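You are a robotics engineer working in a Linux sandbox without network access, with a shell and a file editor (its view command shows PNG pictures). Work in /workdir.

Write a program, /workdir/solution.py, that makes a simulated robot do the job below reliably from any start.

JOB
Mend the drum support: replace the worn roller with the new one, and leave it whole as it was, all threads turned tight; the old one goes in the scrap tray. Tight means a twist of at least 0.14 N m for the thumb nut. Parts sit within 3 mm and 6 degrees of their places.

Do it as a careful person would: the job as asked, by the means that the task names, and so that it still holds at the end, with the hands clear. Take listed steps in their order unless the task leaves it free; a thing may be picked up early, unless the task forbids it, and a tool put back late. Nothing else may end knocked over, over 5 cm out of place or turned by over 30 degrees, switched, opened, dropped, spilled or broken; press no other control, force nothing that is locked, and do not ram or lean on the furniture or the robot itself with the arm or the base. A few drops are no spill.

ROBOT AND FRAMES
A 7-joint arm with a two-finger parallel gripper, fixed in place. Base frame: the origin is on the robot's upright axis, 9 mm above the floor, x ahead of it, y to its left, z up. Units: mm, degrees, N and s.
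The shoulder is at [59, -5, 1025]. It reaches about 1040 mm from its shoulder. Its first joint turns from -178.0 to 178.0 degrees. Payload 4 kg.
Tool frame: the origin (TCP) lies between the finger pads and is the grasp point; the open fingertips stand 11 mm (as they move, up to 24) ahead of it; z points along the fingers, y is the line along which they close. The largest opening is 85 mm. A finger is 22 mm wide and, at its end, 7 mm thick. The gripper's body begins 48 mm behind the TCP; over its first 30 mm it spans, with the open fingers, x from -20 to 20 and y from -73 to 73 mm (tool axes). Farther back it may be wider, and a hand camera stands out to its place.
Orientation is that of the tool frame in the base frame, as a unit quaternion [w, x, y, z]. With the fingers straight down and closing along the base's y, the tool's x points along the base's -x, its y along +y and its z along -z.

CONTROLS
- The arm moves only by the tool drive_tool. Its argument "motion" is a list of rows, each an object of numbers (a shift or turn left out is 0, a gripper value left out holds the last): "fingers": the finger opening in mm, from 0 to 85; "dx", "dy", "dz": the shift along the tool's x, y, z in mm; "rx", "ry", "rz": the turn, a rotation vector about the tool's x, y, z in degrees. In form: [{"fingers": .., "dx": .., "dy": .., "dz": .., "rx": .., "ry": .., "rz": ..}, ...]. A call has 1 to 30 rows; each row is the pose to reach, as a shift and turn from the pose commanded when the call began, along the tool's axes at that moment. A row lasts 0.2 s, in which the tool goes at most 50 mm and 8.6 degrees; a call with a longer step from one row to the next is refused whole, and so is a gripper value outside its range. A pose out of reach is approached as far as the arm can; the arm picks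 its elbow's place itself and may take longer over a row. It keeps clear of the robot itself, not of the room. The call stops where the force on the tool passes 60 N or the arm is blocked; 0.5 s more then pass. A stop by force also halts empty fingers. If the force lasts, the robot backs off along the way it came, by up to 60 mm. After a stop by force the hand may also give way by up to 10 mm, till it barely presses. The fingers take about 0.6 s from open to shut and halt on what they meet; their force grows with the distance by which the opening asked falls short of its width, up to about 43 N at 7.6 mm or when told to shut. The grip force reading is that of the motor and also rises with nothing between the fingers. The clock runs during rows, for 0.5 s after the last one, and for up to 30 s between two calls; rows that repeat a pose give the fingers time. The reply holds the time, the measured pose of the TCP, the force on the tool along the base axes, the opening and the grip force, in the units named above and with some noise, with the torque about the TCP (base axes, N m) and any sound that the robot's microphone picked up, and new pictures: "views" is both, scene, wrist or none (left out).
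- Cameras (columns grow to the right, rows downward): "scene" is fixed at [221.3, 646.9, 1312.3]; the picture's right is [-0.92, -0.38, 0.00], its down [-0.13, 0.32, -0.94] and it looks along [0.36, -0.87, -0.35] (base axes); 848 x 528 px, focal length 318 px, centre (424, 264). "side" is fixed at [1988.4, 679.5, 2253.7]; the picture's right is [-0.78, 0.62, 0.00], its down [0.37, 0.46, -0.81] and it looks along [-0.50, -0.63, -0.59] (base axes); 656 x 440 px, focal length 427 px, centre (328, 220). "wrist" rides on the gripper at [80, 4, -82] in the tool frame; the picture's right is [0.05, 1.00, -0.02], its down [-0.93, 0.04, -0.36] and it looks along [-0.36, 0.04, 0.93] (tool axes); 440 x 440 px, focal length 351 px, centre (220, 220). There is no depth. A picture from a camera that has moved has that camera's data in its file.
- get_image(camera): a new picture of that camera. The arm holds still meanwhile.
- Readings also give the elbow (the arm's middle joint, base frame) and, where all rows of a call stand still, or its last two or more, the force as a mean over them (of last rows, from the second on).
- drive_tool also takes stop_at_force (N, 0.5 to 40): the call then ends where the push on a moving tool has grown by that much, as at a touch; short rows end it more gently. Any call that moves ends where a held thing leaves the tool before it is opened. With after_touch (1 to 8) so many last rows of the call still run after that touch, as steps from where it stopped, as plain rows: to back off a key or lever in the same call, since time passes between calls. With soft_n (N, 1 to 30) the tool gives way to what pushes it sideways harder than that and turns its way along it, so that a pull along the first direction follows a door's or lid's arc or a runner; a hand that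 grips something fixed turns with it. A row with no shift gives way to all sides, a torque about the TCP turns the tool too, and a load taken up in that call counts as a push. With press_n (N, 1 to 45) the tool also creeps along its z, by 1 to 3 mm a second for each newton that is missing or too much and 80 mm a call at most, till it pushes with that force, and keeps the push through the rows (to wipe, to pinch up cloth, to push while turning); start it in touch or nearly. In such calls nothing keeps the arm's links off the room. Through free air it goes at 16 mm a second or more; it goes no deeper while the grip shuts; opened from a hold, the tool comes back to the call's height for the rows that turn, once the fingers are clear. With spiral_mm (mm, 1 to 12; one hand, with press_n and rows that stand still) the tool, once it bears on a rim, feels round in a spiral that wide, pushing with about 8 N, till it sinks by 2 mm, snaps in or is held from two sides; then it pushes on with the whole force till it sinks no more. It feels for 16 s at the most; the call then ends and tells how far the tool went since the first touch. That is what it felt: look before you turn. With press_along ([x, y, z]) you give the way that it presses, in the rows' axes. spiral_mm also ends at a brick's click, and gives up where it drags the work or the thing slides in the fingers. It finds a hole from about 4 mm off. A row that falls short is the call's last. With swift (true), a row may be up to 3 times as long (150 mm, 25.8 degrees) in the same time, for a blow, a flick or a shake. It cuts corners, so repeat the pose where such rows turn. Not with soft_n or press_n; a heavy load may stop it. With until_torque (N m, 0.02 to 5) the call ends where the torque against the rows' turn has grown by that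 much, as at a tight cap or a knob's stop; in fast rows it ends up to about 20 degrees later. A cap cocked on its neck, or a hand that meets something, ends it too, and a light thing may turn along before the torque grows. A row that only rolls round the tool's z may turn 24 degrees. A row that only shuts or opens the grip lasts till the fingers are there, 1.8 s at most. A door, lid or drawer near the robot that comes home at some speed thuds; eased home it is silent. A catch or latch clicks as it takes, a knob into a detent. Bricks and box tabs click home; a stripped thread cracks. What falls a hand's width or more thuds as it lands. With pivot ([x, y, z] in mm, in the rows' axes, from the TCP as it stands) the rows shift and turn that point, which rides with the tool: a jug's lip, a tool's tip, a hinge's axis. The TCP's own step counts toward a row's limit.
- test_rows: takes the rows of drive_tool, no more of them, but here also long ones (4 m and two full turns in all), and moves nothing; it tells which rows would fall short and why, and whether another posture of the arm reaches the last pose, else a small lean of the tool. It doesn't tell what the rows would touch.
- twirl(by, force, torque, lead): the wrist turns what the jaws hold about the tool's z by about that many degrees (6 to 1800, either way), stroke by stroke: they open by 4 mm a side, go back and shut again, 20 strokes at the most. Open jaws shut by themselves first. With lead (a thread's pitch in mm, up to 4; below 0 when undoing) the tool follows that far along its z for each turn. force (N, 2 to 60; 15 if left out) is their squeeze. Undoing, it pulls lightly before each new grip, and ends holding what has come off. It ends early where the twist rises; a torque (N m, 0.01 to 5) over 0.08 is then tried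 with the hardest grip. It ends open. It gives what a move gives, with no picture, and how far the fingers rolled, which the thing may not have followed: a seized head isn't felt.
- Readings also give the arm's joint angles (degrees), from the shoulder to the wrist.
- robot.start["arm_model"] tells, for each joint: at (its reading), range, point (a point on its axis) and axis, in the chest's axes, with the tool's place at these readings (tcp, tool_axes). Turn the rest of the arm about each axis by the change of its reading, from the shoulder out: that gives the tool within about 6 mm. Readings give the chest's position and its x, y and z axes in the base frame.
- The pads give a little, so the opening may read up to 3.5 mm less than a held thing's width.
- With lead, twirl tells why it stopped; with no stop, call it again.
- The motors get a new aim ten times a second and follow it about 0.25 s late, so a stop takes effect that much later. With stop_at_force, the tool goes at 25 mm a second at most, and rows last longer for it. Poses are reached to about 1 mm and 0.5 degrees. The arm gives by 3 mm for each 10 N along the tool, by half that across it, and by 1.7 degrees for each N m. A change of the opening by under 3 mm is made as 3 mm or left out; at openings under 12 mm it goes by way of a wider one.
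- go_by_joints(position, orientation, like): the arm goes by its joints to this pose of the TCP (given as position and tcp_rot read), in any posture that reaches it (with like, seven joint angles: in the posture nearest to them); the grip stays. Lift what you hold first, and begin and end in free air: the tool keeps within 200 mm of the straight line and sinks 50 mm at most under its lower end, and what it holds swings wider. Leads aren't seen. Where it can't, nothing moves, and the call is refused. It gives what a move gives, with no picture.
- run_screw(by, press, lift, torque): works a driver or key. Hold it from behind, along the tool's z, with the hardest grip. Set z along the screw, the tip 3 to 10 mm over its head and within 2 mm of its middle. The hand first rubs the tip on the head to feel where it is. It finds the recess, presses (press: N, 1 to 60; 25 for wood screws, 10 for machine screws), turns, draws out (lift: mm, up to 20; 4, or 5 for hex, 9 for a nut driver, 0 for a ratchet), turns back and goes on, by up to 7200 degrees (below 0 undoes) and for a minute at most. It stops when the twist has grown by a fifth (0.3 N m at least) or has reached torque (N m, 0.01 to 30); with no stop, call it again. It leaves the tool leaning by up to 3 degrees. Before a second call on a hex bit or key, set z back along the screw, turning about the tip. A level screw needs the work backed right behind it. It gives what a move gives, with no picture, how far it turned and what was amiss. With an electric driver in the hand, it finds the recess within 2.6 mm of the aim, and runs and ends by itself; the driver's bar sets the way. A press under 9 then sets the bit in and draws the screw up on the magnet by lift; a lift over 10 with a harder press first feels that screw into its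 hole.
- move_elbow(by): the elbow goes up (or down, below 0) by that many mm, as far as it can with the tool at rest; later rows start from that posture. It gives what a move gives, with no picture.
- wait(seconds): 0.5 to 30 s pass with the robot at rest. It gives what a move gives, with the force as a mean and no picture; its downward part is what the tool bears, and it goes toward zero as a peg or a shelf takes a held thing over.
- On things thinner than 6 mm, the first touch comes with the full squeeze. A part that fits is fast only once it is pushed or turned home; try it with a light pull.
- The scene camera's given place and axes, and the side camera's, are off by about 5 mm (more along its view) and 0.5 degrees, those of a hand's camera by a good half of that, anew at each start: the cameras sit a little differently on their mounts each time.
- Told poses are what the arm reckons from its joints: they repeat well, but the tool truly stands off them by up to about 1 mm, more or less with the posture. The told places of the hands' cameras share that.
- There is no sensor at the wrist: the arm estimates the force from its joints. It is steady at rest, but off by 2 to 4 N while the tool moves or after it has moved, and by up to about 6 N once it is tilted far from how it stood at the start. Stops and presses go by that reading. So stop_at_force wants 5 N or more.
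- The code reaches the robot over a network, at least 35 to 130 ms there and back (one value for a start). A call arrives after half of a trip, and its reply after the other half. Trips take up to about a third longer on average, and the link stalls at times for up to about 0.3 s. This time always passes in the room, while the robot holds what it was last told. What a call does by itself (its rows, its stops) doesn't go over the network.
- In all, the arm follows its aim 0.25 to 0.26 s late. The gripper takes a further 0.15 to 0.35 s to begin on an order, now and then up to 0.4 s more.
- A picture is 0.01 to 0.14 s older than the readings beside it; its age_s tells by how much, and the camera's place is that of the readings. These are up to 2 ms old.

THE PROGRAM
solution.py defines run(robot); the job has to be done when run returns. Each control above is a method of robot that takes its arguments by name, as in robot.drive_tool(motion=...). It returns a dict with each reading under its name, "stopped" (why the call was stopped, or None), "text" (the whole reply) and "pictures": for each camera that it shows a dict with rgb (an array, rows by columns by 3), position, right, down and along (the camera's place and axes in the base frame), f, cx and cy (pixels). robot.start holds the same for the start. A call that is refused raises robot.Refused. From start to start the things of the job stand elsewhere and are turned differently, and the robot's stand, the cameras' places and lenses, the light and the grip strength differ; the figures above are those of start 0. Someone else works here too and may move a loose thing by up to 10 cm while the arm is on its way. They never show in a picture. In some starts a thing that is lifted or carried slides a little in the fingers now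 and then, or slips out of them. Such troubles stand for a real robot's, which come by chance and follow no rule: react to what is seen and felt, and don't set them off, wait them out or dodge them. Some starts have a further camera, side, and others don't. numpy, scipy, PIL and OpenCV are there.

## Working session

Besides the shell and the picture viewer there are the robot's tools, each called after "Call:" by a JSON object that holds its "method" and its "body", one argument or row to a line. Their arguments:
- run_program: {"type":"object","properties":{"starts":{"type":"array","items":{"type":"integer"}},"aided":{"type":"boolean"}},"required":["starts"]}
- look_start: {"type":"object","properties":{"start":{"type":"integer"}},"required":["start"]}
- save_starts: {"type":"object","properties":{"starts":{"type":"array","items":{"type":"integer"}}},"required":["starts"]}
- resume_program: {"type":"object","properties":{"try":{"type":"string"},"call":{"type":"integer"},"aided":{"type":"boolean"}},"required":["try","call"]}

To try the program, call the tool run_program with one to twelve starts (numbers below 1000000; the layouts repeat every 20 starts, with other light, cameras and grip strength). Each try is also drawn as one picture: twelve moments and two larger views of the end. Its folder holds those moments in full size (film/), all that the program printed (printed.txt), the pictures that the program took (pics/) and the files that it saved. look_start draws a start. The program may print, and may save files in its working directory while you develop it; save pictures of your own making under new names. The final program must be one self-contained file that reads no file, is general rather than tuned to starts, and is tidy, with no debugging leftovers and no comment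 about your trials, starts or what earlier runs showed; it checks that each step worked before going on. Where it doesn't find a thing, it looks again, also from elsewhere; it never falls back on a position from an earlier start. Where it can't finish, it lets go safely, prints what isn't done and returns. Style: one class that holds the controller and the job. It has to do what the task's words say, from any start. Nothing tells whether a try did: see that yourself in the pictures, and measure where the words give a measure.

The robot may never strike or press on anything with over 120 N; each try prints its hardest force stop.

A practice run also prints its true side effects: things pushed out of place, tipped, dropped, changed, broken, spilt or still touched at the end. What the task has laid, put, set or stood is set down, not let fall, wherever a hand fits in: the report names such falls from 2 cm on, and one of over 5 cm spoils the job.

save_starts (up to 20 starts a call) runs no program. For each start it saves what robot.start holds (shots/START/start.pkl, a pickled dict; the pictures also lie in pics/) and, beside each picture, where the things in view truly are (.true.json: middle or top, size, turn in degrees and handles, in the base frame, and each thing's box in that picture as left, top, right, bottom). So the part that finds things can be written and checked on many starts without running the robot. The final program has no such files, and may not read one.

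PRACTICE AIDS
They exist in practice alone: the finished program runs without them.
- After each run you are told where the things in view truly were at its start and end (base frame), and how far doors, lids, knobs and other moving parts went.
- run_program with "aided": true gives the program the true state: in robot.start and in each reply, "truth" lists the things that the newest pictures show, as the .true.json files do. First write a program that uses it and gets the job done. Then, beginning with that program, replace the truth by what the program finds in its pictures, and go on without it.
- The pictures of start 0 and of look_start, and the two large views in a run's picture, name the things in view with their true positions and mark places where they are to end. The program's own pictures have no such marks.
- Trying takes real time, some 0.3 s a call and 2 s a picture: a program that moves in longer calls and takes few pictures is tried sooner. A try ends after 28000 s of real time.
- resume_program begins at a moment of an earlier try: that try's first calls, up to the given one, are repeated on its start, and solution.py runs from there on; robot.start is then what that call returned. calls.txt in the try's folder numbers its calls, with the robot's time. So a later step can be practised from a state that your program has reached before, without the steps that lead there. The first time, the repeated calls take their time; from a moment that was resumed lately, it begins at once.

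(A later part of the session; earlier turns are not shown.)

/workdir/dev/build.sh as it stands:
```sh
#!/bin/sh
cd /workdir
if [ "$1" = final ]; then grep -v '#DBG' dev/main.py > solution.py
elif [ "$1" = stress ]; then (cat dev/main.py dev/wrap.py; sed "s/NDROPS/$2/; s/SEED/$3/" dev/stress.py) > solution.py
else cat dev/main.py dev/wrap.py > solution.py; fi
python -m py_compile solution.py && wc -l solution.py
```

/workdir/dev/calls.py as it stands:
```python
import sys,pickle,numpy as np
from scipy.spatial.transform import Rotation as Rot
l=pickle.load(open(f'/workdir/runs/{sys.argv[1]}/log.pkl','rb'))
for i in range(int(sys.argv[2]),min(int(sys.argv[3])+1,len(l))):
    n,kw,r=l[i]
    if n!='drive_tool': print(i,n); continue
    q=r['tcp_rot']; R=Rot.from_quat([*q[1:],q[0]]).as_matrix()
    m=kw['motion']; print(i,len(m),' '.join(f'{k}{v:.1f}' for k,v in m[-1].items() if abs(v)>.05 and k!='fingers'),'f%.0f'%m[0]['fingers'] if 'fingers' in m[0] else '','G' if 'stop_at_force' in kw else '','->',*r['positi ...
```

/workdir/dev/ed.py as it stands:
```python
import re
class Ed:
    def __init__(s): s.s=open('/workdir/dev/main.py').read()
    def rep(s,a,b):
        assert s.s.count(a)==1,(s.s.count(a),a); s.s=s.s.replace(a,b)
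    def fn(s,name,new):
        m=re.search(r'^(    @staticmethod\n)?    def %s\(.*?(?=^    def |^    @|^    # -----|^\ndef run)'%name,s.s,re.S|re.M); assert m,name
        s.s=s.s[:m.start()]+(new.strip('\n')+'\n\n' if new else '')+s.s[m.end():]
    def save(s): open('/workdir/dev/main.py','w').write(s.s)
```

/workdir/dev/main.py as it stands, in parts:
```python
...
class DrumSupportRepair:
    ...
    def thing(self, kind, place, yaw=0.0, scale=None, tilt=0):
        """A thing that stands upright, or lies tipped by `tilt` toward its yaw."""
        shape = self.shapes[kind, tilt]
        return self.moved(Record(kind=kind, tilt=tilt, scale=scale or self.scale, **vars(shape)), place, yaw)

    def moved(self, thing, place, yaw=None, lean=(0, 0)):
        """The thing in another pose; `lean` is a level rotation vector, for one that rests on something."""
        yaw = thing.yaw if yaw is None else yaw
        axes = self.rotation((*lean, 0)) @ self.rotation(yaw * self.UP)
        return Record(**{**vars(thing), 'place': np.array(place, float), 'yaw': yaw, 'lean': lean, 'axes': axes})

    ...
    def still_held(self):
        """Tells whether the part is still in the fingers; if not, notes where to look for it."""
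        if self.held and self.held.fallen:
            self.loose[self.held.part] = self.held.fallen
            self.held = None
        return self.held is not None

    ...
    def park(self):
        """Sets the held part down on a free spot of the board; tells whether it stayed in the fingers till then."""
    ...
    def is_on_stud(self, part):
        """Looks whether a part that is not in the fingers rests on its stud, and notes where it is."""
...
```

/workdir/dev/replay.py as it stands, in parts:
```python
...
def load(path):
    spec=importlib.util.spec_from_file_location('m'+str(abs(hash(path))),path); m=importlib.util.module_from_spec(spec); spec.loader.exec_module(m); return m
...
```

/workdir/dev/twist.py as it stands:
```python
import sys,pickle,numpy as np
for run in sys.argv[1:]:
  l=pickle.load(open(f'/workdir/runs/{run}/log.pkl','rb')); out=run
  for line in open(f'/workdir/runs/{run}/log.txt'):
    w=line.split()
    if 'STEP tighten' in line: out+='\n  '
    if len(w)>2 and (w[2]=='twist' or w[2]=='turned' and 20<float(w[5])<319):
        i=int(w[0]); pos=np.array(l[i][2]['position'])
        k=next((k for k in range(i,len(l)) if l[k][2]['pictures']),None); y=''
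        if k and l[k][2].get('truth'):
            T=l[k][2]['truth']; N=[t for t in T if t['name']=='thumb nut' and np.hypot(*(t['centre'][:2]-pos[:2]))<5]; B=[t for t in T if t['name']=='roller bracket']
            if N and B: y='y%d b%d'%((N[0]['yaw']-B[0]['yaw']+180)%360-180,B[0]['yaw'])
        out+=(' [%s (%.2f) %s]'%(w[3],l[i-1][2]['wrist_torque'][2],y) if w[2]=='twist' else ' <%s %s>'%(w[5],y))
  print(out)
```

View /workdir/runs/024_start19/film.png

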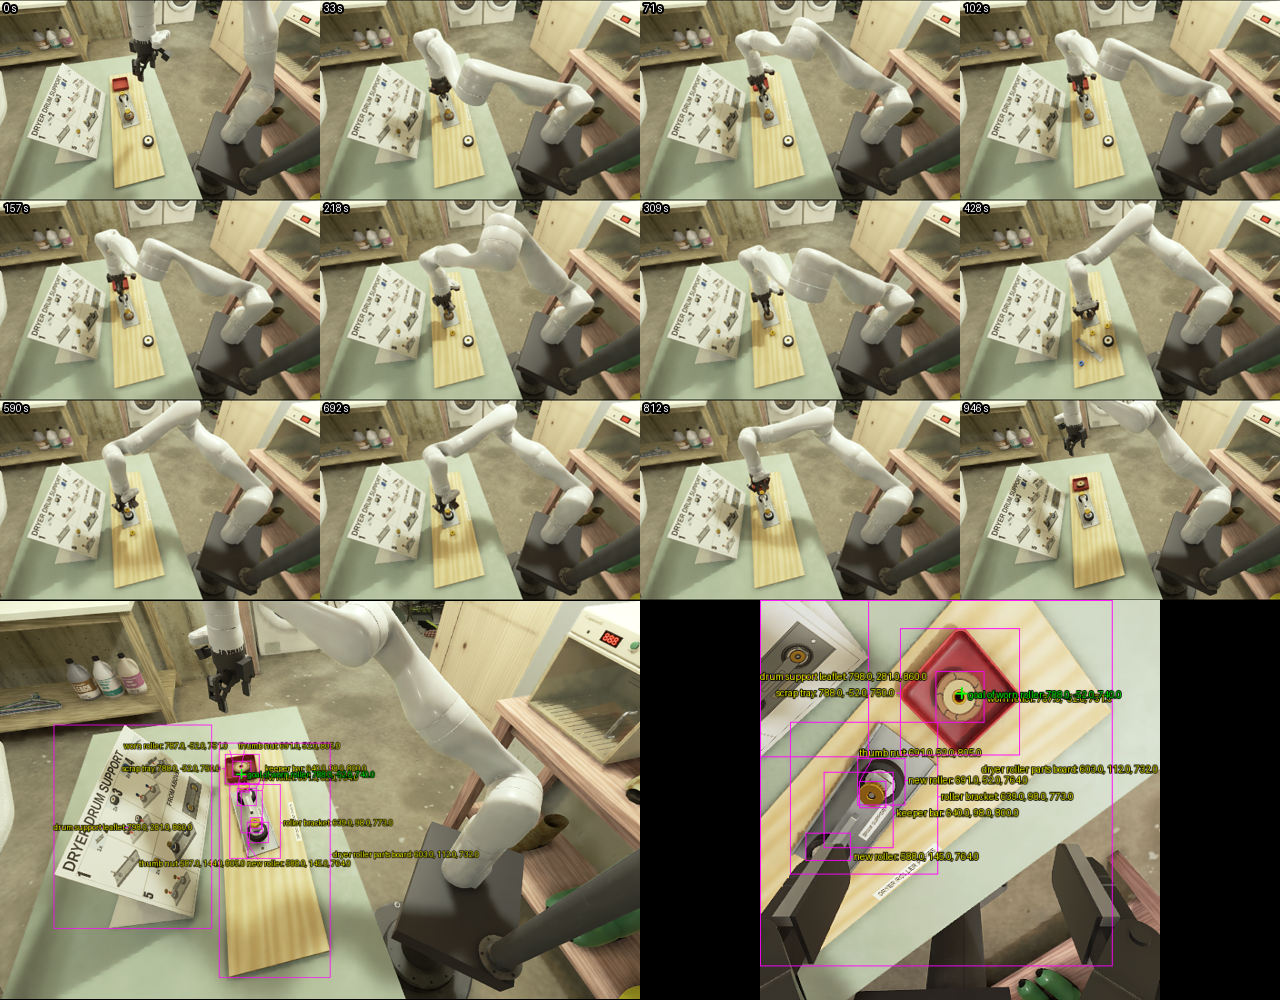

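```bash
cd /workdir && python dev/twist.py 024_start17 024_start63 024_start23 024_start66 024_start68 024_start64| cut -c1-420; python - <<'E'
import pickle
l=pickle.load(open('/workdir/runs/024_start63/log.pkl','rb'))
idx=[int(x.split()[0]) for x in open('/workdir/runs/024_start63/log.txt') if ' twist ' in x]
print(idx[-5],idx[-1])
import os; os.system(f'python dev/calls.py 024_start63 {idx[-5]-14} {idx[-1]} | cut -c1-125')
E
```

```text
024_start17 [0.10 (0.10) y-71 b-62]
   <300.00 y-12 b-60> <300.00 y48 b-60> <300.00 y109 b-61> <300.00 y169 b-61> <300.00 y-131 b-61> <86.90 y142 b-61> <180.00 y-39 b-61> <180.00 y140 b-61> <180.00 y-41 b-61> [0.04 (0.04) y-62 b-62] [0.04 (0.13) y-62 b-62] <85.03 y-136 b-62> [0.11 (0.14) y-153 b-62] [0.21 (0.19) y-153 b-62] [0.35 (0.38) y-153 b-62]
   <300.00 y-22 b-61> <300.00 y36 b-61> <300.00 y96 b-61> <300.00 y154 b-60> <300.00 y-146 b-60> <300.00 y-86 b-60> <180.00 y94 b-60> <180.00 y-87 b-60> <180.00 y-159 b-61> [0.05 (0.31) y-159 b-61] [0.19 (0.39) y-159 b-61] [0.17 (0.32) y-159 b-61]
024_start63 [0.01 (0.28) y-108 b-68] [0.01 (0.24) y74 b-68]
   <300.00 y-128 b-68> <300.00 y-67 b-68> <300.00 y-7 b-68> <300.00 y54 b-68> <300.00 y114 b-68> <180.00 y-66 b-68> <115.77 y176 b-68> [0.34 (0.44) y169 b-68] [0.23 (0.17) y169 b-68]
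   <300.00 y75 b-68> <300.00 y133 b-68> <300.00 y-167 b-68> <300.00 y-108 b-68> <300.00 y-48 b-68> <180.00 y131 b-68> <180.00 y16 b-68> [0.22 (0.36) y17 b-69] [0.05 (0.22) y17 b-69] [0.04 (0.26) y17 b-69] <27.99 y17 b-69> [0.17 (0.30) y17 b-69] [0.17 (0.30) y17 b-69]
024_start23 [0.03 (0.00) y-108 b-68] [0.03 (0.11) y73 b-68]
   <300.00 y-166 b-68> <300.00 y-99 b-68> <300.00 y-38 b-68> <300.00 y23 b-68> <180.00 y-157 b-68> <180.00 y23 b-68> <180.00 y-158 b-68> [0.02 (-0.05) y-179 b-68] [0.01 (-0.09) y-179 b-68] <64.93 y138 b-68> [0.25 (0.23) y132 b-69] [0.43 (0.44) y132 b-69]
   <300.00 y64 b-69> <300.00 y131 b-69> <300.00 y-168 b-69> <300.00 y-108 b-69> <300.00 y-48 b-69> <99.19 y-147 b-69> [0.02 (0.00) y-169 b-69] [0.03 (0.08) y-169 b-69] <180.00 y13 b-69> [0.24 (0.21) y2 b-69] [0.43 (0.49) y2 b-69]
024_start66 [0.04 (-0.09) y132 b-51] [-0.01 (0.02) y140 b-50]
   <300.00 y-90 b-50> <300.00 y-32 b-50> <300.00 y23 b-50> <300.00 y81 b-49> <300.00 y141 b-49> <180.00 y-39 b-49> <180.00 y140 b-49> <180.00 y-40 b-49> [0.09 (0.04) y-71 b-49] [0.18 (0.27) y-71 b-49] [0.31 (0.30) y-71 b-49]
   <300.00 y-114 b-49> <300.00 y-51 b-50> <300.00 y9 b-50> <300.00 y69 b-50> <300.00 y129 b-50> <300.00 y-169 b-51> <180.00 y10 b-51> <113.97 y-97 b-51> [0.17 (0.06) y-98 b-51] [0.35 (0.30) y-98 b-51]
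024_start68 [-0.02 (0.04) y-73 b-42] [0.03 (0.00) y-61 b-42]
   <300.00 y61 b-41> <300.00 y120 b-41> <300.00 y179 b-41> <300.00 y-121 b-41> <300.00 y-60 b-42> <180.00 y120 b-42> <96.76 y23 b-42> [0.30 (0.26) y23 b-42] [0.20 (0.15) y23 b-42]
   <300.00 y43 b-42> <300.00 y107 b-42> <300.00 y167 b-41> <300.00 y-133 b-41> <300.00 y-73 b-41> <180.00 y108 b-42> <97.34 y9 b-42> [0.06 (0.11) y0 b-42] [0.34 (0.22) y0 b-42] [0.20 (0.14) y0 b-42]
024_start64 [0.10 (0.10) y-71 b-46] [0.03 (-0.08) y47 b-46]
   <300.00 y119 b-45> <300.00 y-180 b-45> <260.56 y-80 b-45> <300.00 y-21 b-45> <300.00 y37 b-45> <34.09 y3 b-45> [0.03 (0.14) y-21 b-44] [0.02 (0.03) y-21 b-44] <180.00 y158 b-44> [0.01 (-0.03) y126 b-44] [0.02 (-0.02) y126 b-44] <27.64 y98 b-44> [0.01 (-0.18) y54 b-44] [0.09 (0.06) y54 b-44] [0.02 (0.07) y54 b-44] [0.03 (-0.11) y54 b-44] <89.65 y-32 b-44> [0.01 (-0.13) y-54 b-44] [-0.02 (-0.25) y-54 b-44] <51.56 y-
   <300.00 y0 b-44> <300.00 y61 b-44> <300.00 y121 b-44> <300.00 y-179 b-44> <300.00 y-118 b-44> <300.00 y-58 b-44> <147.42 y169 b-44> [0.23 (0.22) y155 b-44] [0.30 (0.26) y155 b-44]
461 1  f39  -> 571.7 188.3 832.0 y-11.8 ln 0.0 -0.0 F -0.2 0.9 1.1 T 0.15 w 39.6 
462 1 dz-0.6 rz-2.1 f39  -> 571.9 188.1 832.3 y-9.4 ln -0.0 -0.1 F 0.0 0.9 0.8 T 0.13 w 39.6 
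463 8 rz-177.8   -> 572.3 188.6 833.4 y168.7 ln 0.1 -0.0 F 0.6 0.7 0.7 T 0.15 w 39.6 
464 1    -> 572.0 188.9 832.9 y168.4 ln 0.0 0.0 F 1.1 1.0 0.7 T 0.17 w 39.6 
465 1  f21  -> 572.1 188.4 832.2 y168.4 ln 0.1 -0.1 F 1.0 0.9 1.3 T 0.26 w 25.2 
466 16 dz1.4 rz180.0   -> 572.7 188.5 831.4 y-11.4 ln 0.2 -0.1 F 0.2 -0.1 1.1 T 0.35 w 25.6 
467 1  f39  -> 572.6 188.5 831.4 y-11.4 ln 0.2 -0.1 F -0.2 0.1 1.0 T 0.11 w 38.7 
468 1 dz-0.8 rz-2.2 f39  -> 572.6 188.2 832.5 y-9.3 ln 0.2 -0.1 F -0.8 0.2 -0.1 T 0.14 w 38.7 
469 8 rz-177.8   -> 571.6 188.4 831.7 y168.6 ln 0.2 -0.3 F 0.4 1.0 2.0 T 0.16 w 38.7 
470 1    -> 571.9 188.6 832.4 y168.4 ln 0.1 -0.0 F 0.6 0.2 2.0 T 0.14 w 38.7 
471 1  f0  -> 571.9 188.5 832.5 y168.5 ln 0.1 -0.1 F 0.4 -0.1 2.2 T 0.15 w 25.6 
472 2 dz2.2 rz11.0   -> 572.3 188.3 832.0 y158.2 ln 0.3 -0.2 F 1.1 -0.5 3.6 T 0.36 w 26.0 
473 1 dz-2.2   -> 572.3 188.3 832.0 y158.1 ln 0.2 -0.2 F 1.3 0.0 0.9 T 0.37 w 26.0 
474 1    -> 572.3 188.3 832.0 y158.1 ln 0.2 -0.2 F 1.5 0.2 0.8 T 0.36 w 26.0 
475 1  f39  -> 572.3 188.3 832.1 y157.6 ln 0.2 -0.2 F 0.9 0.3 0.5 T 0.14 w 38.7 
476 1  f0  -> 572.3 188.3 832.2 y157.6 ln 0.2 -0.2 F 0.9 0.3 0.7 T 0.14 w 26.0 
477 2 dz2.2 rz11.0   -> 572.7 187.9 831.8 y146.8 ln 0.2 -0.3 F -1.4 -0.4 5.0 T 0.26 w 25.6 
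478 1 dz-2.2   -> 572.7 187.9 831.8 y146.5 ln 0.3 -0.3 F 0.3 -1.5 1.1 T 0.24 w 25.6 
479 1    -> 572.7 187.9 831.8 y146.5 ln 0.3 -0.3 F 0.4 -1.9 1.2 T 0.22 w 25.2 
480 1  f39  -> 572.2 189.2 831.7 y146.5 ln 0.2 -0.3 F 0.0 0.2 0.9 T 0.17 w 39.3 
481 1  f0  -> 572.1 188.9 831.8 y146.5 ln 0.3 -0.3 F 0.0 0.2 1.1 T 0.13 w 25.2 
482 2 dz2.2 rz11.0   -> 572.2 188.7 831.4 y136.2 ln 0.1 -0.0 F -0.6 0.1 5.4 T 0.43 w 25.6 
483 1 dz-2.2   -> 571.9 188.2 831.4 y136.0 ln 0.0 0.0 F 0.2 0.8 -0.2 T 0.28 w 25.6 
484 1    -> 571.9 188.2 831.4 y136.0 ln 0.0 0.0 F -0.7 0.3 -1.0 T 0.26 w 25.6 
485 1  f39  -> 572.4 188.4 832.2 y135.5 ln 0.0 0.0 F 0.6 -0.2 1.6 T 0.22 w 39.6 
486 1    -> 572.4 188.4 832.3 y135.5 ln 0.0 0.0 F 0.6 -0.2 1.6 T 0.23 w 39.6 
487 1 dz-0.3 rz-2.1 f39  -> 572.5 188.4 832.6 y137.7 ln 0.0 0.0 F 0.5 -0.1 1.0 T 0.18 w 39.6 
488 2 rz-31.0   -> 572.5 188.3 831.8 y168.7 ln 0.2 -0.0 F 0.0 -0.1 1.1 T 0.11 w 39.6 
489 1    -> 572.5 188.5 832.1 y168.5 ln 0.3 -0.1 F 0.0 -0.1 1.1 T 0.11 w 39.6 
490 1 dx0.9 dy0.1   -> 570.9 189.0 832.2 y168.5 ln 0.3 -0.1 F 1.1 -0.2 0.7 T 0.12 w 39.6 
491 1 dx-0.2 dy-0.2   -> 571.0 189.0 832.2 y168.5 ln 0.2 -0.1 F 1.1 -0.1 0.8 T 0.11 w 39.6 
492 1 dx-0.2 dy-0.2   -> 571.5 188.1 832.4 y168.5 ln 0.2 -0.1 F 0.7 0.0 0.5 T 0.18 w 39.6 
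493 1  f21  -> 571.5 188.4 832.5 y168.5 ln 0.3 -0.0 F 0.9 -0.2 0.2 T 0.16 w 25.6 
494 16 dz1.1 rz180.0   -> 572.0 187.8 831.6 y140.3 ln 0.1 -0.3 F -1.5 1.5 2.2 T 0.1 w 25.2 stopped in r
495 1  f39  -> 572.0 187.7 831.5 y140.6 ln 0.1 -0.3 F -0.8 1.5 2.1 T 0.13 w 39.6 
496 1 dz-0.9 rx-0.1 ry0.3 rz-2.2 f39  -> 572.2 187.9 832.3 y142.6 ln -0.0 0.3 F -0.4 2.5 1.7 T 0.11 w 39.6 
497 2 rz-25.8   -> 572.6 187.7 831.9 y168.4 ln 0.0 0.1 F 0.6 0.0 0.2 T 0.18 w 39.6 
498 1    -> 572.5 187.6 831.8 y168.3 ln 0.1 0.1 F 0.4 -0.5 0.6 T 0.15 w 39.6 
499 1 dx0.8 dy0.6   -> 571.9 188.5 832.0 y168.3 ln 0.1 0.1 F 0.7 -0.8 0.4 T 0.14 w 39.6 
500 1  f0  -> 571.9 188.2 832.2 y168.3 ln 0.1 -0.0 F 0.5 -1.6 0.6 T 0.14 w 25.6 
501 2 dz2.2 rz11.0   -> 572.1 188.1 831.7 y158.1 ln 0.2 -0.0 F -0.7 -2.0 4.2 T 0.39 w 26.0 
502 1 dz-2.2   -> 571.9 188.0 831.7 y157.9 ln 0.1 -0.0 F 0.3 -0.9 -2.4 T 0.31 w 26.0 
503 1    -> 571.9 188.0 831.7 y157.9 ln 0.1 -0.0 F -0.9 -0.9 -3.4 T 0.3 w 26.0 
504 1  f39  -> 571.8 188.1 832.5 y157.4 ln 0.1 -0.0 F -0.3 -0.5 0.1 T 0.13 w 38.7 
505 1  f0  -> 571.8 188.3 832.3 y157.4 ln 0.1 -0.0 F -0.3 -0.4 0.3 T 0.1 w 26.0 
506 2 dz2.2 rz11.0   -> 572.1 188.0 831.9 y146.6 ln 0.2 -0.2 F -0.7 0.5 2.9 T 0.34 w 25.6 
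507 1 dz-2.2   -> 572.1 188.0 831.9 y146.6 ln 0.2 -0.2 F 0.8 -0.7 -0.1 T 0.33 w 25.6 
508 1    -> 572.1 188.0 831.9 y146.6 ln 0.2 -0.2 F 0.9 -1.2 -0.2 T 0.3 w 25.6 
509 1  f39  -> 571.5 189.1 831.9 y146.5 ln 0.0 0.0 F 0.0 0.4 0.3 T 0.13 w 39.3 
475 509
```

```bash
cd /workdir && cat > /tmp/t.py <<'E'
import glob,pickle,os,numpy as np
rows=[]
for d in sorted(sum((glob.glob(f'/workdir/runs/{n}_*') for n in ('016','017','018','019','024')),[])):
    if not os.path.exists(d+'/log.pkl'): continue
    l=pickle.load(open(d+'/log.pkl','rb')); seq=[]; g=[]
    for line in open(d+'/log.txt'):
        w=line.split()
        if 'STEP tighten' in line: seq.append([])
        if seq and len(w)>2 and w[2]=='twist':
            i=int(w[0]); T=lambda k:l[k][2]['wrist_torque'][2]
            seq[-1].append((float(w[3]),T(i-3)-T(i))); g.append(l[i-1][2]['grasp_force'])
    if g: rows.append((np.median(g),os.path.basename(d),seq))
for g,n,seq in sorted(rows):
    print('%.1f'%g,n,' | '.join(' '.join('%d'%round(100*a) for a,b in s[-7:]) for s in seq))
E
python /tmp/t.py
```

```text
29.9 017_start60 2 1 39 10 16 40 | 49 31
29.9 019_start12 17 19 | 2 -3 37 18
30.6 017_start52 37 27 | 32 28
30.7 019_start15 28 27 | 23 23
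30.8 016_start52 22 26 | 0 2 20 8 8 20
30.8 016_start47 17 39 | 7 35 14 24
30.8 017_start50 38 16 9 41 | 33 13 33
32.9 017_start58 1 12 19 42 | 14 17 43
32.9 017_start59 17 25 | 27 -4 36
32.9 024_start63 34 23 | 22 5 4 17 17
33.7 018_start6 37 24 | 21 32
33.9 024_start68 30 20 | 6 34 20
34.7 018_start7 3 4 25 8 34 | 22 -13 59
34.8 017_start61 5 -3 17 0 22 | 1 2 13 46 26
35.0 024_start42 3 -5 29 16 23 | 31 24
35.8 017_start54 29 4 18 | 10 15 28 29
36.1 024_start17 4 4 11 21 35 | 5 19 17
36.5 018_start8 -1 -2 43 23 | 38 27
36.7 024_start62 36 20 | 37 12 11 23
36.8 024_start19 0 2 37 17 | 1 0 32 6 34
36.9 017_start55 2 0 42 22 | 7 27 15 0 39
36.9 024_start67 2 1 1 3 14 46 18 | 1 1 30 4 42
37.7 017_start53 10 3 2 3 -13 24 47 | 10 22 31
37.8 018_start5 38 15 27 | 25 3 41
38.4 019_start10 0 2 57 22 | 11 22 31
38.9 024_start18 2 3 24 25 | 3 2 22 6 37
39.8 024_start65 1 3 3 45 23 | 2 0 34 15 22
39.8 019_start14 1 2 13 28 42 | 0 0 10 17 28
40.7 017_start48 2 1 3 1 1 27 30 | 13 22 41
40.8 019_start13 16 12 47 10 5 22 | 21 39
41.0 016_start48 0 1 2 1 29 5 43 | 16 22 7 33
41.4 024_start66 9 18 31 | 17 35
41.8 017_start57 -2 2 -1 1 16 21 28 | 4 15 19 30
42.7 017_start56 3 1 23 14 55 | 20 32
42.8 018_start0 48 24 | 29 33
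42.8 024_start64 9 2 3 1 -2 35 27 | 23 30
44.1 019_start9 2 2 42 20 | 31 3 27
44.7 018_start1 -3 -2 1 2 48 34 | 3 2 5 12 22 42
45.1 024_start23 2 1 25 43 | 2 3 24 43
```

```bash
cd /workdir && cp dev/main.py dev/main_v17.py && sh dev/build.sh final && grep -n -i -E 'log|dbg|truth|open\(|pickle|sleep|start [0-9]|trial|earlier' solution.py; python - <<'E'
import ast,re
src=open('/workdir/solution.py').read(); t=ast.parse(src)
cls=[n for n in t.body if isinstance(n,ast.ClassDef)][0]
for f in cls.body:
    if isinstance(f,ast.FunctionDef):
        st={n.id for n in ast.walk(f) if isinstance(n,ast.Name) and isinstance(n.ctx,ast.Store)}|{a.arg for a in f.args.args}
        ld={n.id for n in ast.walk(f) if isinstance(n,ast.Name) and isinstance(n.ctx,ast.Load)}
        if st-ld-{'_'}: print('unused',f.name,st-ld-{'_'})
        if len(re.findall(r'\b'+f.name+r'\b',src))<2: print('uncalled',f.name)
        import builtins
        inner={n.name for n in ast.walk(f) if isinstance(n,ast.FunctionDef)}|{a.arg for n in ast.walk(f) if isinstance(n,(ast.FunctionDef,ast.Lambda)) for a in n.args.args+[x for x in (n.args.vararg,n.args.kwarg) if x]}|{n.name for n in ast.walk(f) if isinstance(n,ast.ExceptHandler)}
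        und=ld-st-inner-set(dir(builtins))-{'np','cv2','Record','suppress','least_squares','Rotation','TRAVEL'}
        if und: print('undefined',f.name,und)
defs={f.name for f in cls.body if isinstance(f,ast.FunctionDef)}|{n.id for a in cls.body if isinstance(a,ast.Assign) for n in ast.walk(a.targets[0]) if isinstance(n,ast.Name)}
attrs=[n for n in ast.walk(cls) if isinstance(n,ast.Attribute) and isinstance(n.value,ast.Name) and n.value.id=='self']
print('missing',{a.attr for a in attrs}-defs-{a.attr for a in attrs if isinstance(a.ctx,ast.Store)})
print(max(map(len,src.split('\n'))))
E
```

```text
1379 solution.py
728:        _, labels = cv2.connectedComponents(cv2.morphologyEx(wood.astype(np.uint8), cv2.MORPH_OPEN, np.ones((5, 5))))
754:        mask = cv2.morphologyEx(mask.astype(np.uint8), cv2.MORPH_CLOSE, np.ones((3, 3)))
uncalled __init__
unused slices {'self'}
missing set()
120
```

Call:
{"method": "run_program", "body": {
  "starts": [100,201,302,403,504,605,706,807,908,1009]
}}

```text
start 100: the program ran to its end; ended at 890 s after 548 calls; force stops 0; side effects: none; picture: runs/025_start100/film.png
truly, at the start (base frame, mm): roller bracket middle [528.0, 172.0, 772.0], turned -56.0 degrees; new roller middle [678.0, 144.0, 745.0], turned -113.0 degrees; new roller middle [567.0, 115.0, 763.0], turned -56.0 degrees; keeper bar middle [528.0, 172.0, 799.0], turned -56.0 degrees; thumb nut middle [489.0, 230.0, 803.0], turned -56.0 degrees; thumb nut middle [567.0, 115.0, 804.0], turned -168.0 degrees; worn roller middle [489.0, 230.0, 763.0], turned -56.0 degrees; scrap top [731.0, -9.0, 738.0], turned -47.0 degrees; small orange t-shirt middle [328.0, 726.0, 756.0], its own corners (two of the hem, then the upper outer ends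) [[311.0, 697.0, 734.0], [335.0, 708.0, 727.0], [428.0, 697.0, 727.0], [244.0, 785.0, 727.0]], the middle of its top edge [351.0, 767.0, 727.0], 21% lying open
truly, at the end (base frame, mm): roller bracket middle [531.0, 173.0, 772.0], turned -55.0 degrees; new roller middle [491.0, 231.0, 763.0], turned 102.0 degrees; new roller middle [570.0, 116.0, 763.0], turned -55.0 degrees; spacer middle [570.0, 116.0, 782.0], turned -56.0 degrees; keeper bar middle [530.0, 173.0, 799.0], turned -55.0 degrees; thumb nut middle [491.0, 231.0, 803.0], turned -141.0 degrees; thumb nut middle [570.0, 116.0, 803.0], turned 119.0 degrees; worn roller middle [732.0, -8.0, 749.0], turned -47.0 degrees; scrap top [732.0, -8.0, 738.0], turned -47.0 degrees; scrap tray middle [732.0, -8.0, 748.0], turned -47.0 degrees; dryer roller parts board middle [565.0, 190.0, 730.0], turned -52.0 degrees; drum support leaflet middle [762.0, 377.0, 858.0], turned -49.0 degrees
The roller is replaced, both nuts are tight and the worn roller is in the tray.

start 201: the program ran to its end; ended at 879 s after 517 calls; force stops 0; side effects: none; picture: runs/025_start201/film.png
truly, at the start (base frame, mm): roller bracket middle [404.0, -317.0, 771.0], turned -88.0 degrees; new roller middle [450.0, -24.0, 745.0], turned -166.0 degrees; spacer middle [401.0, -249.0, 781.0], turned -88.0 degrees; new roller middle [407.0, -384.0, 762.0], turned -88.0 degrees; spacer middle [407.0, -384.0, 781.0], turned -88.0 degrees; keeper bar middle [404.0, -317.0, 797.0], turned -88.0 degrees; thumb nut middle [401.0, -249.0, 804.0], turned 24.0 degrees; thumb nut middle [407.0, -384.0, 801.0], turned -88.0 degrees; worn roller middle [401.0, -249.0, 762.0], turned -88.0 degrees; scrap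 top [460.0, -540.0, 738.0], turned -47.0 degrees; dryer roller parts board middle [447.0, -294.0, 730.0], turned -89.0 degrees; scrap tray middle [460.0, -540.0, 748.0], turned -47.0 degrees
truly, at the end (base frame, mm): roller bracket middle [408.0, -321.0, 771.0], turned -88.0 degrees; new roller middle [406.0, -254.0, 762.0], turned -68.0 degrees; new roller middle [410.0, -388.0, 762.0], turned -88.0 degrees; keeper bar middle [408.0, -321.0, 797.0], turned -88.0 degrees; thumb nut middle [406.0, -254.0, 801.0], turned -81.0 degrees; thumb nut middle [410.0, -388.0, 801.0], turned -2.0 degrees; worn roller middle [463.0, -540.0, 749.0], turned -137.0 degrees; scrap top [461.0, -541.0, 738.0], turned -47.0 degrees; scrap tray middle [461.0, -541.0, 748.0], turned -47.0 degrees; dryer roller parts board middle [448.0, -295.0, 730.0], turned -89.0 degrees; drum support leaflet middle [716.0, -296.0, 859.0], turned -97.0 degrees
The roller is replaced, both nuts are tight and the worn roller is in the tray.

start 302: the program ran to its end; ended at 783 s after 492 calls; force stops 0; side effects: none; picture: runs/025_start302/film.png
truly, at the start (base frame, mm): roller bracket middle [617.0, 173.0, 789.0], turned -36.0 degrees; new roller middle [404.0, 448.0, 763.0], turned 60.0 degrees; spacer middle [563.0, 212.0, 798.0], turned -36.0 degrees; new roller middle [671.0, 135.0, 780.0], turned -36.0 degrees; spacer middle [671.0, 135.0, 798.0], turned -36.0 degrees; keeper bar middle [617.0, 173.0, 814.0], turned -36.0 degrees; thumb nut middle [563.0, 212.0, 820.0], turned 69.0 degrees; thumb nut middle [671.0, 135.0, 820.0], turned 158.0 degrees; worn roller middle [563.0, 212.0, 780.0], turned -36.0 degrees; scrap top [808.0, 73.0, 757.0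], turned -105.0 degrees; dryer roller parts board middle [623.0, 218.0, 748.0], turned -46.0 degrees
truly, at the end (base frame, mm): roller bracket middle [615.0, 175.0, 789.0], turned -35.0 degrees; new roller middle [561.0, 213.0, 780.0], turned 160.0 degrees; spacer middle [561.0, 214.0, 798.0], turned -51.0 degrees; new roller middle [668.0, 137.0, 780.0], turned -35.0 degrees; spacer middle [669.0, 137.0, 798.0], turned -35.0 degrees; keeper bar middle [615.0, 175.0, 814.0], turned -35.0 degrees; thumb nut middle [561.0, 213.0, 818.0], turned 92.0 degrees; thumb nut middle [669.0, 137.0, 818.0], turned 144.0 degrees; worn roller middle [807.0, 72.0, 767.0], turned 165.0 degrees; scrap top [808.0, 73.0, 757.0], turned -105.0 degrees; scrap tray middle [808.0, 73.0, 766.0], turned -105.0 degrees; dryer roller parts board middle [623.0, 218.0, 748.0], turned -46.0 degrees; drum support leaflet middle [779.0, 408.0, 877.0], turned -46.0 degrees
The roller is replaced, both nuts are tight and the worn roller is in the tray.

start 403: the program ran to its end; ended at 780 s after 498 calls; force stops 0; side effects: none; picture: runs/025_start403/film.png
truly, at the start (base frame, mm): roller bracket middle [546.0, 249.0, 782.0], turned -68.0 degrees; new roller middle [379.0, 376.0, 757.0], turned -12.0 degrees; spacer middle [522.0, 309.0, 791.0], turned -68.0 degrees; new roller middle [570.0, 188.0, 774.0], turned -68.0 degrees; spacer middle [570.0, 188.0, 791.0], turned -68.0 degrees; keeper bar middle [546.0, 249.0, 807.0], turned -68.0 degrees; thumb nut middle [522.0, 309.0, 812.0], turned 65.0 degrees; thumb nut middle [570.0, 188.0, 812.0], turned -110.0 degrees; worn roller middle [522.0, 309.0, 774.0], turned -68.0 degrees; scrap top [752.0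, 76.0, 751.0], turned -34.0 degrees
truly, at the end (base frame, mm): roller bracket middle [547.0, 248.0, 782.0], turned -69.0 degrees; new roller middle [523.0, 308.0, 774.0], turned 47.0 degrees; spacer middle [523.0, 308.0, 791.0], turned -77.0 degrees; new roller middle [570.0, 188.0, 774.0], turned -69.0 degrees; spacer middle [570.0, 188.0, 791.0], turned -69.0 degrees; keeper bar middle [547.0, 249.0, 807.0], turned -69.0 degrees; thumb nut middle [523.0, 309.0, 811.0], turned 110.0 degrees; thumb nut middle [570.0, 188.0, 811.0], turned -66.0 degrees; worn roller middle [753.0, 79.0, 761.0], turned -34.0 degrees; scrap top [754.0, 77.0, 751.0], turned -34.0 degrees; scrap tray middle [754.0, 77.0, 760.0], turned -34.0 degrees; dryer roller parts board middle [577.0, 244.0, 743.0], turned -51.0 degrees; drum support leaflet middle [775.0, 444.0, 871.0], turned -61.0 degrees
The roller is replaced, both nuts are tight and the worn roller is in the tray.

start 504: the program ran to its end; ended at 903 s after 539 calls; force stops 0; side effects: none; picture: runs/025_start504/film.png
truly, at the start (base frame, mm): roller bracket middle [527.0, 234.0, 785.0], turned -46.0 degrees; new roller middle [356.0, 345.0, 758.0], turned -96.0 degrees; spacer middle [478.0, 284.0, 795.0], turned -46.0 degrees; new roller middle [575.0, 184.0, 776.0], turned -46.0 degrees; spacer middle [575.0, 184.0, 795.0], turned -46.0 degrees; keeper bar middle [527.0, 234.0, 812.0], turned -46.0 degrees; thumb nut middle [478.0, 284.0, 817.0], turned 61.0 degrees; thumb nut middle [575.0, 184.0, 817.0], turned -46.0 degrees; worn roller middle [478.0, 284.0, 776.0], turned -46.0 degrees; scrap top [774.0, 85.0, 751.0], turned 159.0 degrees; scrap tray middle [774.0, 85.0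, 761.0], turned 159.0 degrees; dryer roller parts board middle [585.0, 232.0, 743.0], turned -40.0 degrees
truly, at the end (base frame, mm): roller bracket middle [525.0, 236.0, 785.0], turned -45.0 degrees; new roller middle [475.0, 285.0, 776.0], turned -5.0 degrees; spacer middle [476.0, 285.0, 795.0], turned -29.0 degrees; new roller middle [574.0, 187.0, 776.0], turned -45.0 degrees; spacer middle [574.0, 187.0, 795.0], turned -45.0 degrees; keeper bar middle [525.0, 236.0, 812.0], turned -44.0 degrees; thumb nut middle [475.0, 285.0, 817.0], turned -145.0 degrees; thumb nut middle [574.0, 187.0, 817.0], turned 108.0 degrees; worn roller middle [774.0, 87.0, 762.0], turned -111.0 degrees; scrap top [774.0, 85.0, 751.0], turned 159.0 degrees; scrap tray middle [774.0, 85.0, 761.0], turned 159.0 degrees; dryer roller parts board middle [585.0, 232.0, 743.0], turned -40.0 degrees; drum support leaflet middle [736.0, 437.0, 872.0], turned -44.0 degrees
The roller is replaced, both nuts are tight and the worn roller is in the tray.

start 605: the program ran to its end; ended at 856 s after 543 calls; force stops 0; side effects: none; picture: runs/025_start605/film.png
truly, at the start (base frame, mm): roller bracket middle [479.0, -133.0, 781.0], turned -85.0 degrees; new roller middle [545.0, 42.0, 754.0], turned -168.0 degrees; spacer middle [474.0, -64.0, 791.0], turned -85.0 degrees; new roller middle [485.0, -201.0, 772.0], turned -85.0 degrees; spacer middle [485.0, -201.0, 791.0], turned -85.0 degrees; keeper bar middle [479.0, -133.0, 807.0], turned -85.0 degrees; thumb nut middle [474.0, -64.0, 812.0], turned -85.0 degrees; thumb nut middle [485.0, -201.0, 812.0], turned -85.0 degrees; worn roller middle [474.0, -64.0, 772.0], turned -85.0 degrees; scrap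 top [517.0, -341.0, 747.0], turned -2.0 degrees; dryer roller parts board middle [488.0, -200.0, 739.0], turned -87.0 degrees; scrap tray middle [517.0, -341.0, 756.0], turned -2.0 degrees; drum support leaflet middle [761.0, -158.0, 868.0], turned -84.0 degrees
truly, at the end (base frame, mm): roller bracket middle [476.0, -135.0, 781.0], turned -85.0 degrees; new roller middle [470.0, -67.0, 772.0], turned 67.0 degrees; spacer middle [470.0, -66.0, 791.0], turned -80.0 degrees; new roller middle [482.0, -203.0, 772.0], turned -85.0 degrees; spacer middle [482.0, -203.0, 791.0], turned -85.0 degrees; keeper bar middle [476.0, -134.0, 807.0], turned -85.0 degrees; thumb nut middle [470.0, -66.0, 812.0], turned 170.0 degrees; thumb nut middle [482.0, -203.0, 812.0], turned 152.0 degrees; worn roller middle [518.0, -340.0, 758.0], turned -92.0 degrees; scrap top [518.0, -341.0, 747.0], turned -2.0 degrees; scrap tray middle [518.0, -341.0, 756.0], turned -2.0 degrees; dryer roller parts board middle [489.0, -200.0, 739.0], turned -87.0 degrees; drum support leaflet middle [761.0, -158.0, 868.0], turned -84.0 degrees
The roller is replaced, both nuts are tight and the worn roller is in the tray.

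start 706: the program ran to its end; ended at 865 s after 535 calls; force stops 0; side effects: none; picture: runs/025_start706/film.png
truly, at the start (base frame, mm): roller bracket middle [472.0, 406.0, 774.0], turned -51.0 degrees; new roller middle [320.0, 533.0, 749.0], turned 142.0 degrees; new roller middle [513.0, 355.0, 766.0], turned -51.0 degrees; spacer middle [513.0, 355.0, 783.0], turned -51.0 degrees; keeper bar middle [472.0, 406.0, 800.0], turned -51.0 degrees; thumb nut middle [430.0, 458.0, 806.0], turned 145.0 degrees; thumb nut middle [513.0, 355.0, 806.0], turned 149.0 degrees; worn roller middle [430.0, 458.0, 766.0], turned -51.0 degrees; scrap top [676.0, 175.0, 742.0], turned -164.0 degrees; scrap tray middle [676.0, 175.0, 752.0], turned -164.0 degrees; dryer roller parts board middle [502.0, 346.0, 734.0], turned -46.0 degrees
truly, at the end (base frame, mm): roller bracket middle [471.0, 407.0, 774.0], turned -51.0 degrees; new roller middle [429.0, 458.0, 766.0], turned 60.0 degrees; new roller middle [512.0, 356.0, 766.0], turned -51.0 degrees; spacer middle [512.0, 356.0, 783.0], turned -51.0 degrees; keeper bar middle [472.0, 407.0, 800.0], turned -51.0 degrees; thumb nut middle [429.0, 458.0, 804.0], turned -111.0 degrees; thumb nut middle [513.0, 356.0, 804.0], turned -134.0 degrees; worn roller middle [678.0, 176.0, 752.0], turned -74.0 degrees; scrap top [677.0, 176.0, 742.0], turned -164.0 degrees; scrap tray middle [677.0, 176.0, 752.0], turned -164.0 degrees; dryer roller parts board middle [502.0, 347.0, 734.0], turned -46.0 degrees; drum support leaflet middle [695.0, 512.0, 862.0], turned -45.0 degrees
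The roller is replaced, both nuts are tight and the worn roller is in the tray.

start 807: the program ran to its end; ended at 834 s after 540 calls; force stops 0; side effects: none; picture: runs/025_start807/film.png
truly, at the start (base frame, mm): roller bracket middle [546.0, 117.0, 787.0], turned -42.0 degrees; new roller middle [486.0, 367.0, 760.0], turned 31.0 degrees; spacer middle [494.0, 164.0, 797.0], turned -42.0 degrees; new roller middle [598.0, 70.0, 778.0], turned -42.0 degrees; spacer middle [598.0, 70.0, 797.0], turned -42.0 degrees; keeper bar middle [546.0, 117.0, 814.0], turned -42.0 degrees; thumb nut middle [494.0, 164.0, 820.0], turned 15.0 degrees; thumb nut middle [598.0, 70.0, 819.0], turned 55.0 degrees; worn roller middle [494.0, 164.0, 778.0], turned -42.0 degrees; scrap top [783.0, -18.0, 754.0], turned 117.0 degrees; dryer roller parts board middle [600.0, 150.0, 745.0], turned -44.0 degrees
truly, at the end (base frame, mm): roller bracket middle [551.0, 116.0, 787.0], turned -41.0 degrees; new roller middle [498.0, 162.0, 778.0], turned -100.0 degrees; spacer middle [498.0, 163.0, 797.0], turned -23.0 degrees; new roller middle [603.0, 71.0, 778.0], turned -41.0 degrees; spacer middle [603.0, 71.0, 797.0], turned -41.0 degrees; keeper bar middle [550.0, 117.0, 814.0], turned -41.0 degrees; thumb nut middle [498.0, 162.0, 819.0], turned -83.0 degrees; thumb nut middle [603.0, 70.0, 819.0], turned -95.0 degrees; worn roller middle [783.0, -19.0, 765.0], turned -62.0 degrees; scrap top [784.0, -19.0, 754.0], turned 117.0 degrees; scrap tray middle [784.0, -19.0, 764.0], turned 117.0 degrees; dryer roller parts board middle [600.0, 150.0, 745.0], turned -44.0 degrees; drum support leaflet middle [814.0, 345.0, 874.0], turned -54.0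 degrees
The roller is replaced, both nuts are tight and the worn roller is in the tray.

start 908: the program ran to its end; ended at 819 s after 492 calls; force stops 0; side effects: none; picture: runs/025_start908/film.png
truly, at the start (base frame, mm): roller bracket middle [516.0, 260.0, 789.0], turned -42.0 degrees; new roller middle [379.0, 473.0, 763.0], turned 18.0 degrees; spacer middle [466.0, 304.0, 798.0], turned -42.0 degrees; new roller middle [566.0, 215.0, 780.0], turned -42.0 degrees; keeper bar middle [516.0, 260.0, 814.0], turned -42.0 degrees; thumb nut middle [466.0, 304.0, 819.0], turned -42.0 degrees; thumb nut middle [566.0, 215.0, 819.0], turned -42.0 degrees; worn roller middle [466.0, 304.0, 780.0], turned -42.0 degrees; scrap top [729.0, 165.0, 756.0], turned 102.0 degrees
truly, at the end (base frame, mm): roller bracket middle [513.0, 252.0, 789.0], turned -42.0 degrees; new roller middle [463.0, 297.0, 780.0], turned 84.0 degrees; spacer middle [464.0, 297.0, 798.0], turned -54.0 degrees; new roller middle [562.0, 208.0, 780.0], turned -42.0 degrees; keeper bar middle [514.0, 252.0, 814.0], turned -42.0 degrees; thumb nut middle [463.0, 297.0, 819.0], turned -20.0 degrees; thumb nut middle [563.0, 208.0, 819.0], turned -48.0 degrees; worn roller middle [727.0, 164.0, 767.0], turned -78.0 degrees; scrap top [728.0, 165.0, 756.0], turned 102.0 degrees; scrap tray middle [728.0, 165.0, 766.0], turned 102.0 degrees; dryer roller parts board middle [591.0, 232.0, 748.0], turned -44.0 degrees; drum support leaflet middle [782.0, 431.0, 877.0], turned -52.0 degrees
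The roller is replaced, both nuts are tight and the worn roller is in the tray.

start 1009: the program ran to its end; ended at 860 s after 530 calls; force stops 0; side effects: none; picture: runs/025_start1009/film.png
truly, at the start (base frame, mm): roller bracket middle [583.0, 252.0, 770.0], turned -63.0 degrees; new roller middle [406.0, 493.0, 744.0], turned -169.0 degrees; spacer middle [553.0, 311.0, 779.0], turned -63.0 degrees; new roller middle [612.0, 193.0, 761.0], turned -63.0 degrees; spacer middle [612.0, 193.0, 779.0], turned -63.0 degrees; keeper bar middle [583.0, 252.0, 795.0], turned -63.0 degrees; thumb nut middle [553.0, 311.0, 800.0], turned 173.0 degrees; thumb nut middle [612.0, 193.0, 800.0], turned 74.0 degrees; worn roller middle [553.0, 311.0, 761.0], turned -63.0 degrees; scrap top [715.0, 110.0, 738.0], turned 136.0 degrees; dryer roller parts board middle [538.0, 273.0, 730.0], turned -50.0 degrees; drum support leaflet middle [763.0, 425.0, 858.0], turned -48.0 degrees; scrap tray middle [715.0, 110.0, 749.0], turned 136.0 degrees
truly, at the end (base frame, mm): roller bracket middle [583.0, 251.0, 770.0], turned -63.0 degrees; new roller middle [553.0, 310.0, 761.0], turned -142.0 degrees; spacer middle [554.0, 310.0, 779.0], turned -51.0 degrees; new roller middle [613.0, 192.0, 761.0], turned -63.0 degrees; spacer middle [613.0, 192.0, 779.0], turned -63.0 degrees; keeper bar middle [584.0, 251.0, 795.0], turned -63.0 degrees; thumb nut middle [553.0, 310.0, 799.0], turned -20.0 degrees; thumb nut middle [613.0, 192.0, 799.0], turned -155.0 degrees; worn roller middle [715.0, 110.0, 748.0], turned 135.0 degrees; scrap top [715.0, 111.0, 738.0], turned 136.0 degrees; scrap tray middle [715.0, 111.0, 749.0], turned 136.0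 degrees; dryer roller parts board middle [539.0, 273.0, 730.0], turned -50.0 degrees; drum support leaflet middle [763.0, 425.0, 858.0], turned -48.0 degrees
The roller is replaced, both nuts are tight and the worn roller is in the tray.
```

```bash
cd /workdir && cat runs/025_*/calls.txt | cut -d' ' -f4- | sort | uniq -c | sort -rn | head; ls runs/025_start201/film; grep -n '^235 ' runs/024_start17/calls.txt; ls runs/025_start201/pics/*.png | tail -12 | tr '\n' ' '; cat runs/025_start201/printed.txt
```

```text
   5224 drive_tool
     10 go_by_joints
00_0s.png
01_34s.png
02_60s.png
03_103s.png
04_152s.png
05_217s.png
06_273s.png
07_380s.png
08_531s.png
09_691s.png
10_766s.png
11_879s.png
235:235 412.7 s drive_tool
runs/025_start201/pics/491_wrist.png runs/025_start201/pics/497_wrist.png runs/025_start201/pics/505_wrist.png runs/025_start201/pics/512_wrist.png runs/025_start201/pics/520_wrist.png runs/025_start201/pics/529_wrist.png runs/025_start201/pics/535_wrist.png runs/025_start201/pics/542_wrist.png runs/025_start201/pics/548_wrist.png runs/025_start201/pics/555_wrist.png runs/025_start201/pics/566_wrist.png runs/025_start201/pics/570_wrist.png The roller is replaced, both nuts are tight and the worn roller is in the tray.
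```

```bash
cd /workdir && cat > /tmp/e1.py <<'E'
import sys; sys.path.insert(0,'/workdir/dev')
from ed import Ed
e=Ed()
e.rep("""            self.held.fallen = self.moved(""","""            print(f'The {self.held.thing.kind} slipped out of the fingers.')
            self.held.fallen = self.moved(""")
e.rep("""            if self.still_held():
                self.park()
            elif self.is_on_stud(part):""","""            if self.still_held():
                print(f'The {kind} has shifted in the fingers or would not go on; it is gripped anew.')
                self.park()
            elif self.is_on_stud(part):""")
e.rep("""    def slices(self, things):""","""    @staticmethod
    def slices(things):""")
e.save()
E
python /tmp/e1.py; sh dev/build.sh final; cat > dev/ends.py <<'E'
import sys,glob
from PIL import Image, ImageDraw
ds=sorted(glob.glob(f'/workdir/runs/{sys.argv[1]}_*')); W=Image.new('RGB',(400*5,400*((len(ds)+4)//5)))
for i,d in enumerate(ds):
    im=Image.open(sorted(glob.glob(d+'/pics/*_wrist.png'))[-1]).convert('RGB').resize((400,400),Image.LANCZOS)
    ImageDraw.Draw(im).text((3,3),d.split('/')[-1],fill=(255,0,255)); W.paste(im,(i%5*400,i//5*400))
W.save('/tmp/ends.png')
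E
python dev/ends.py 025
```

```text
1382 solution.py
```

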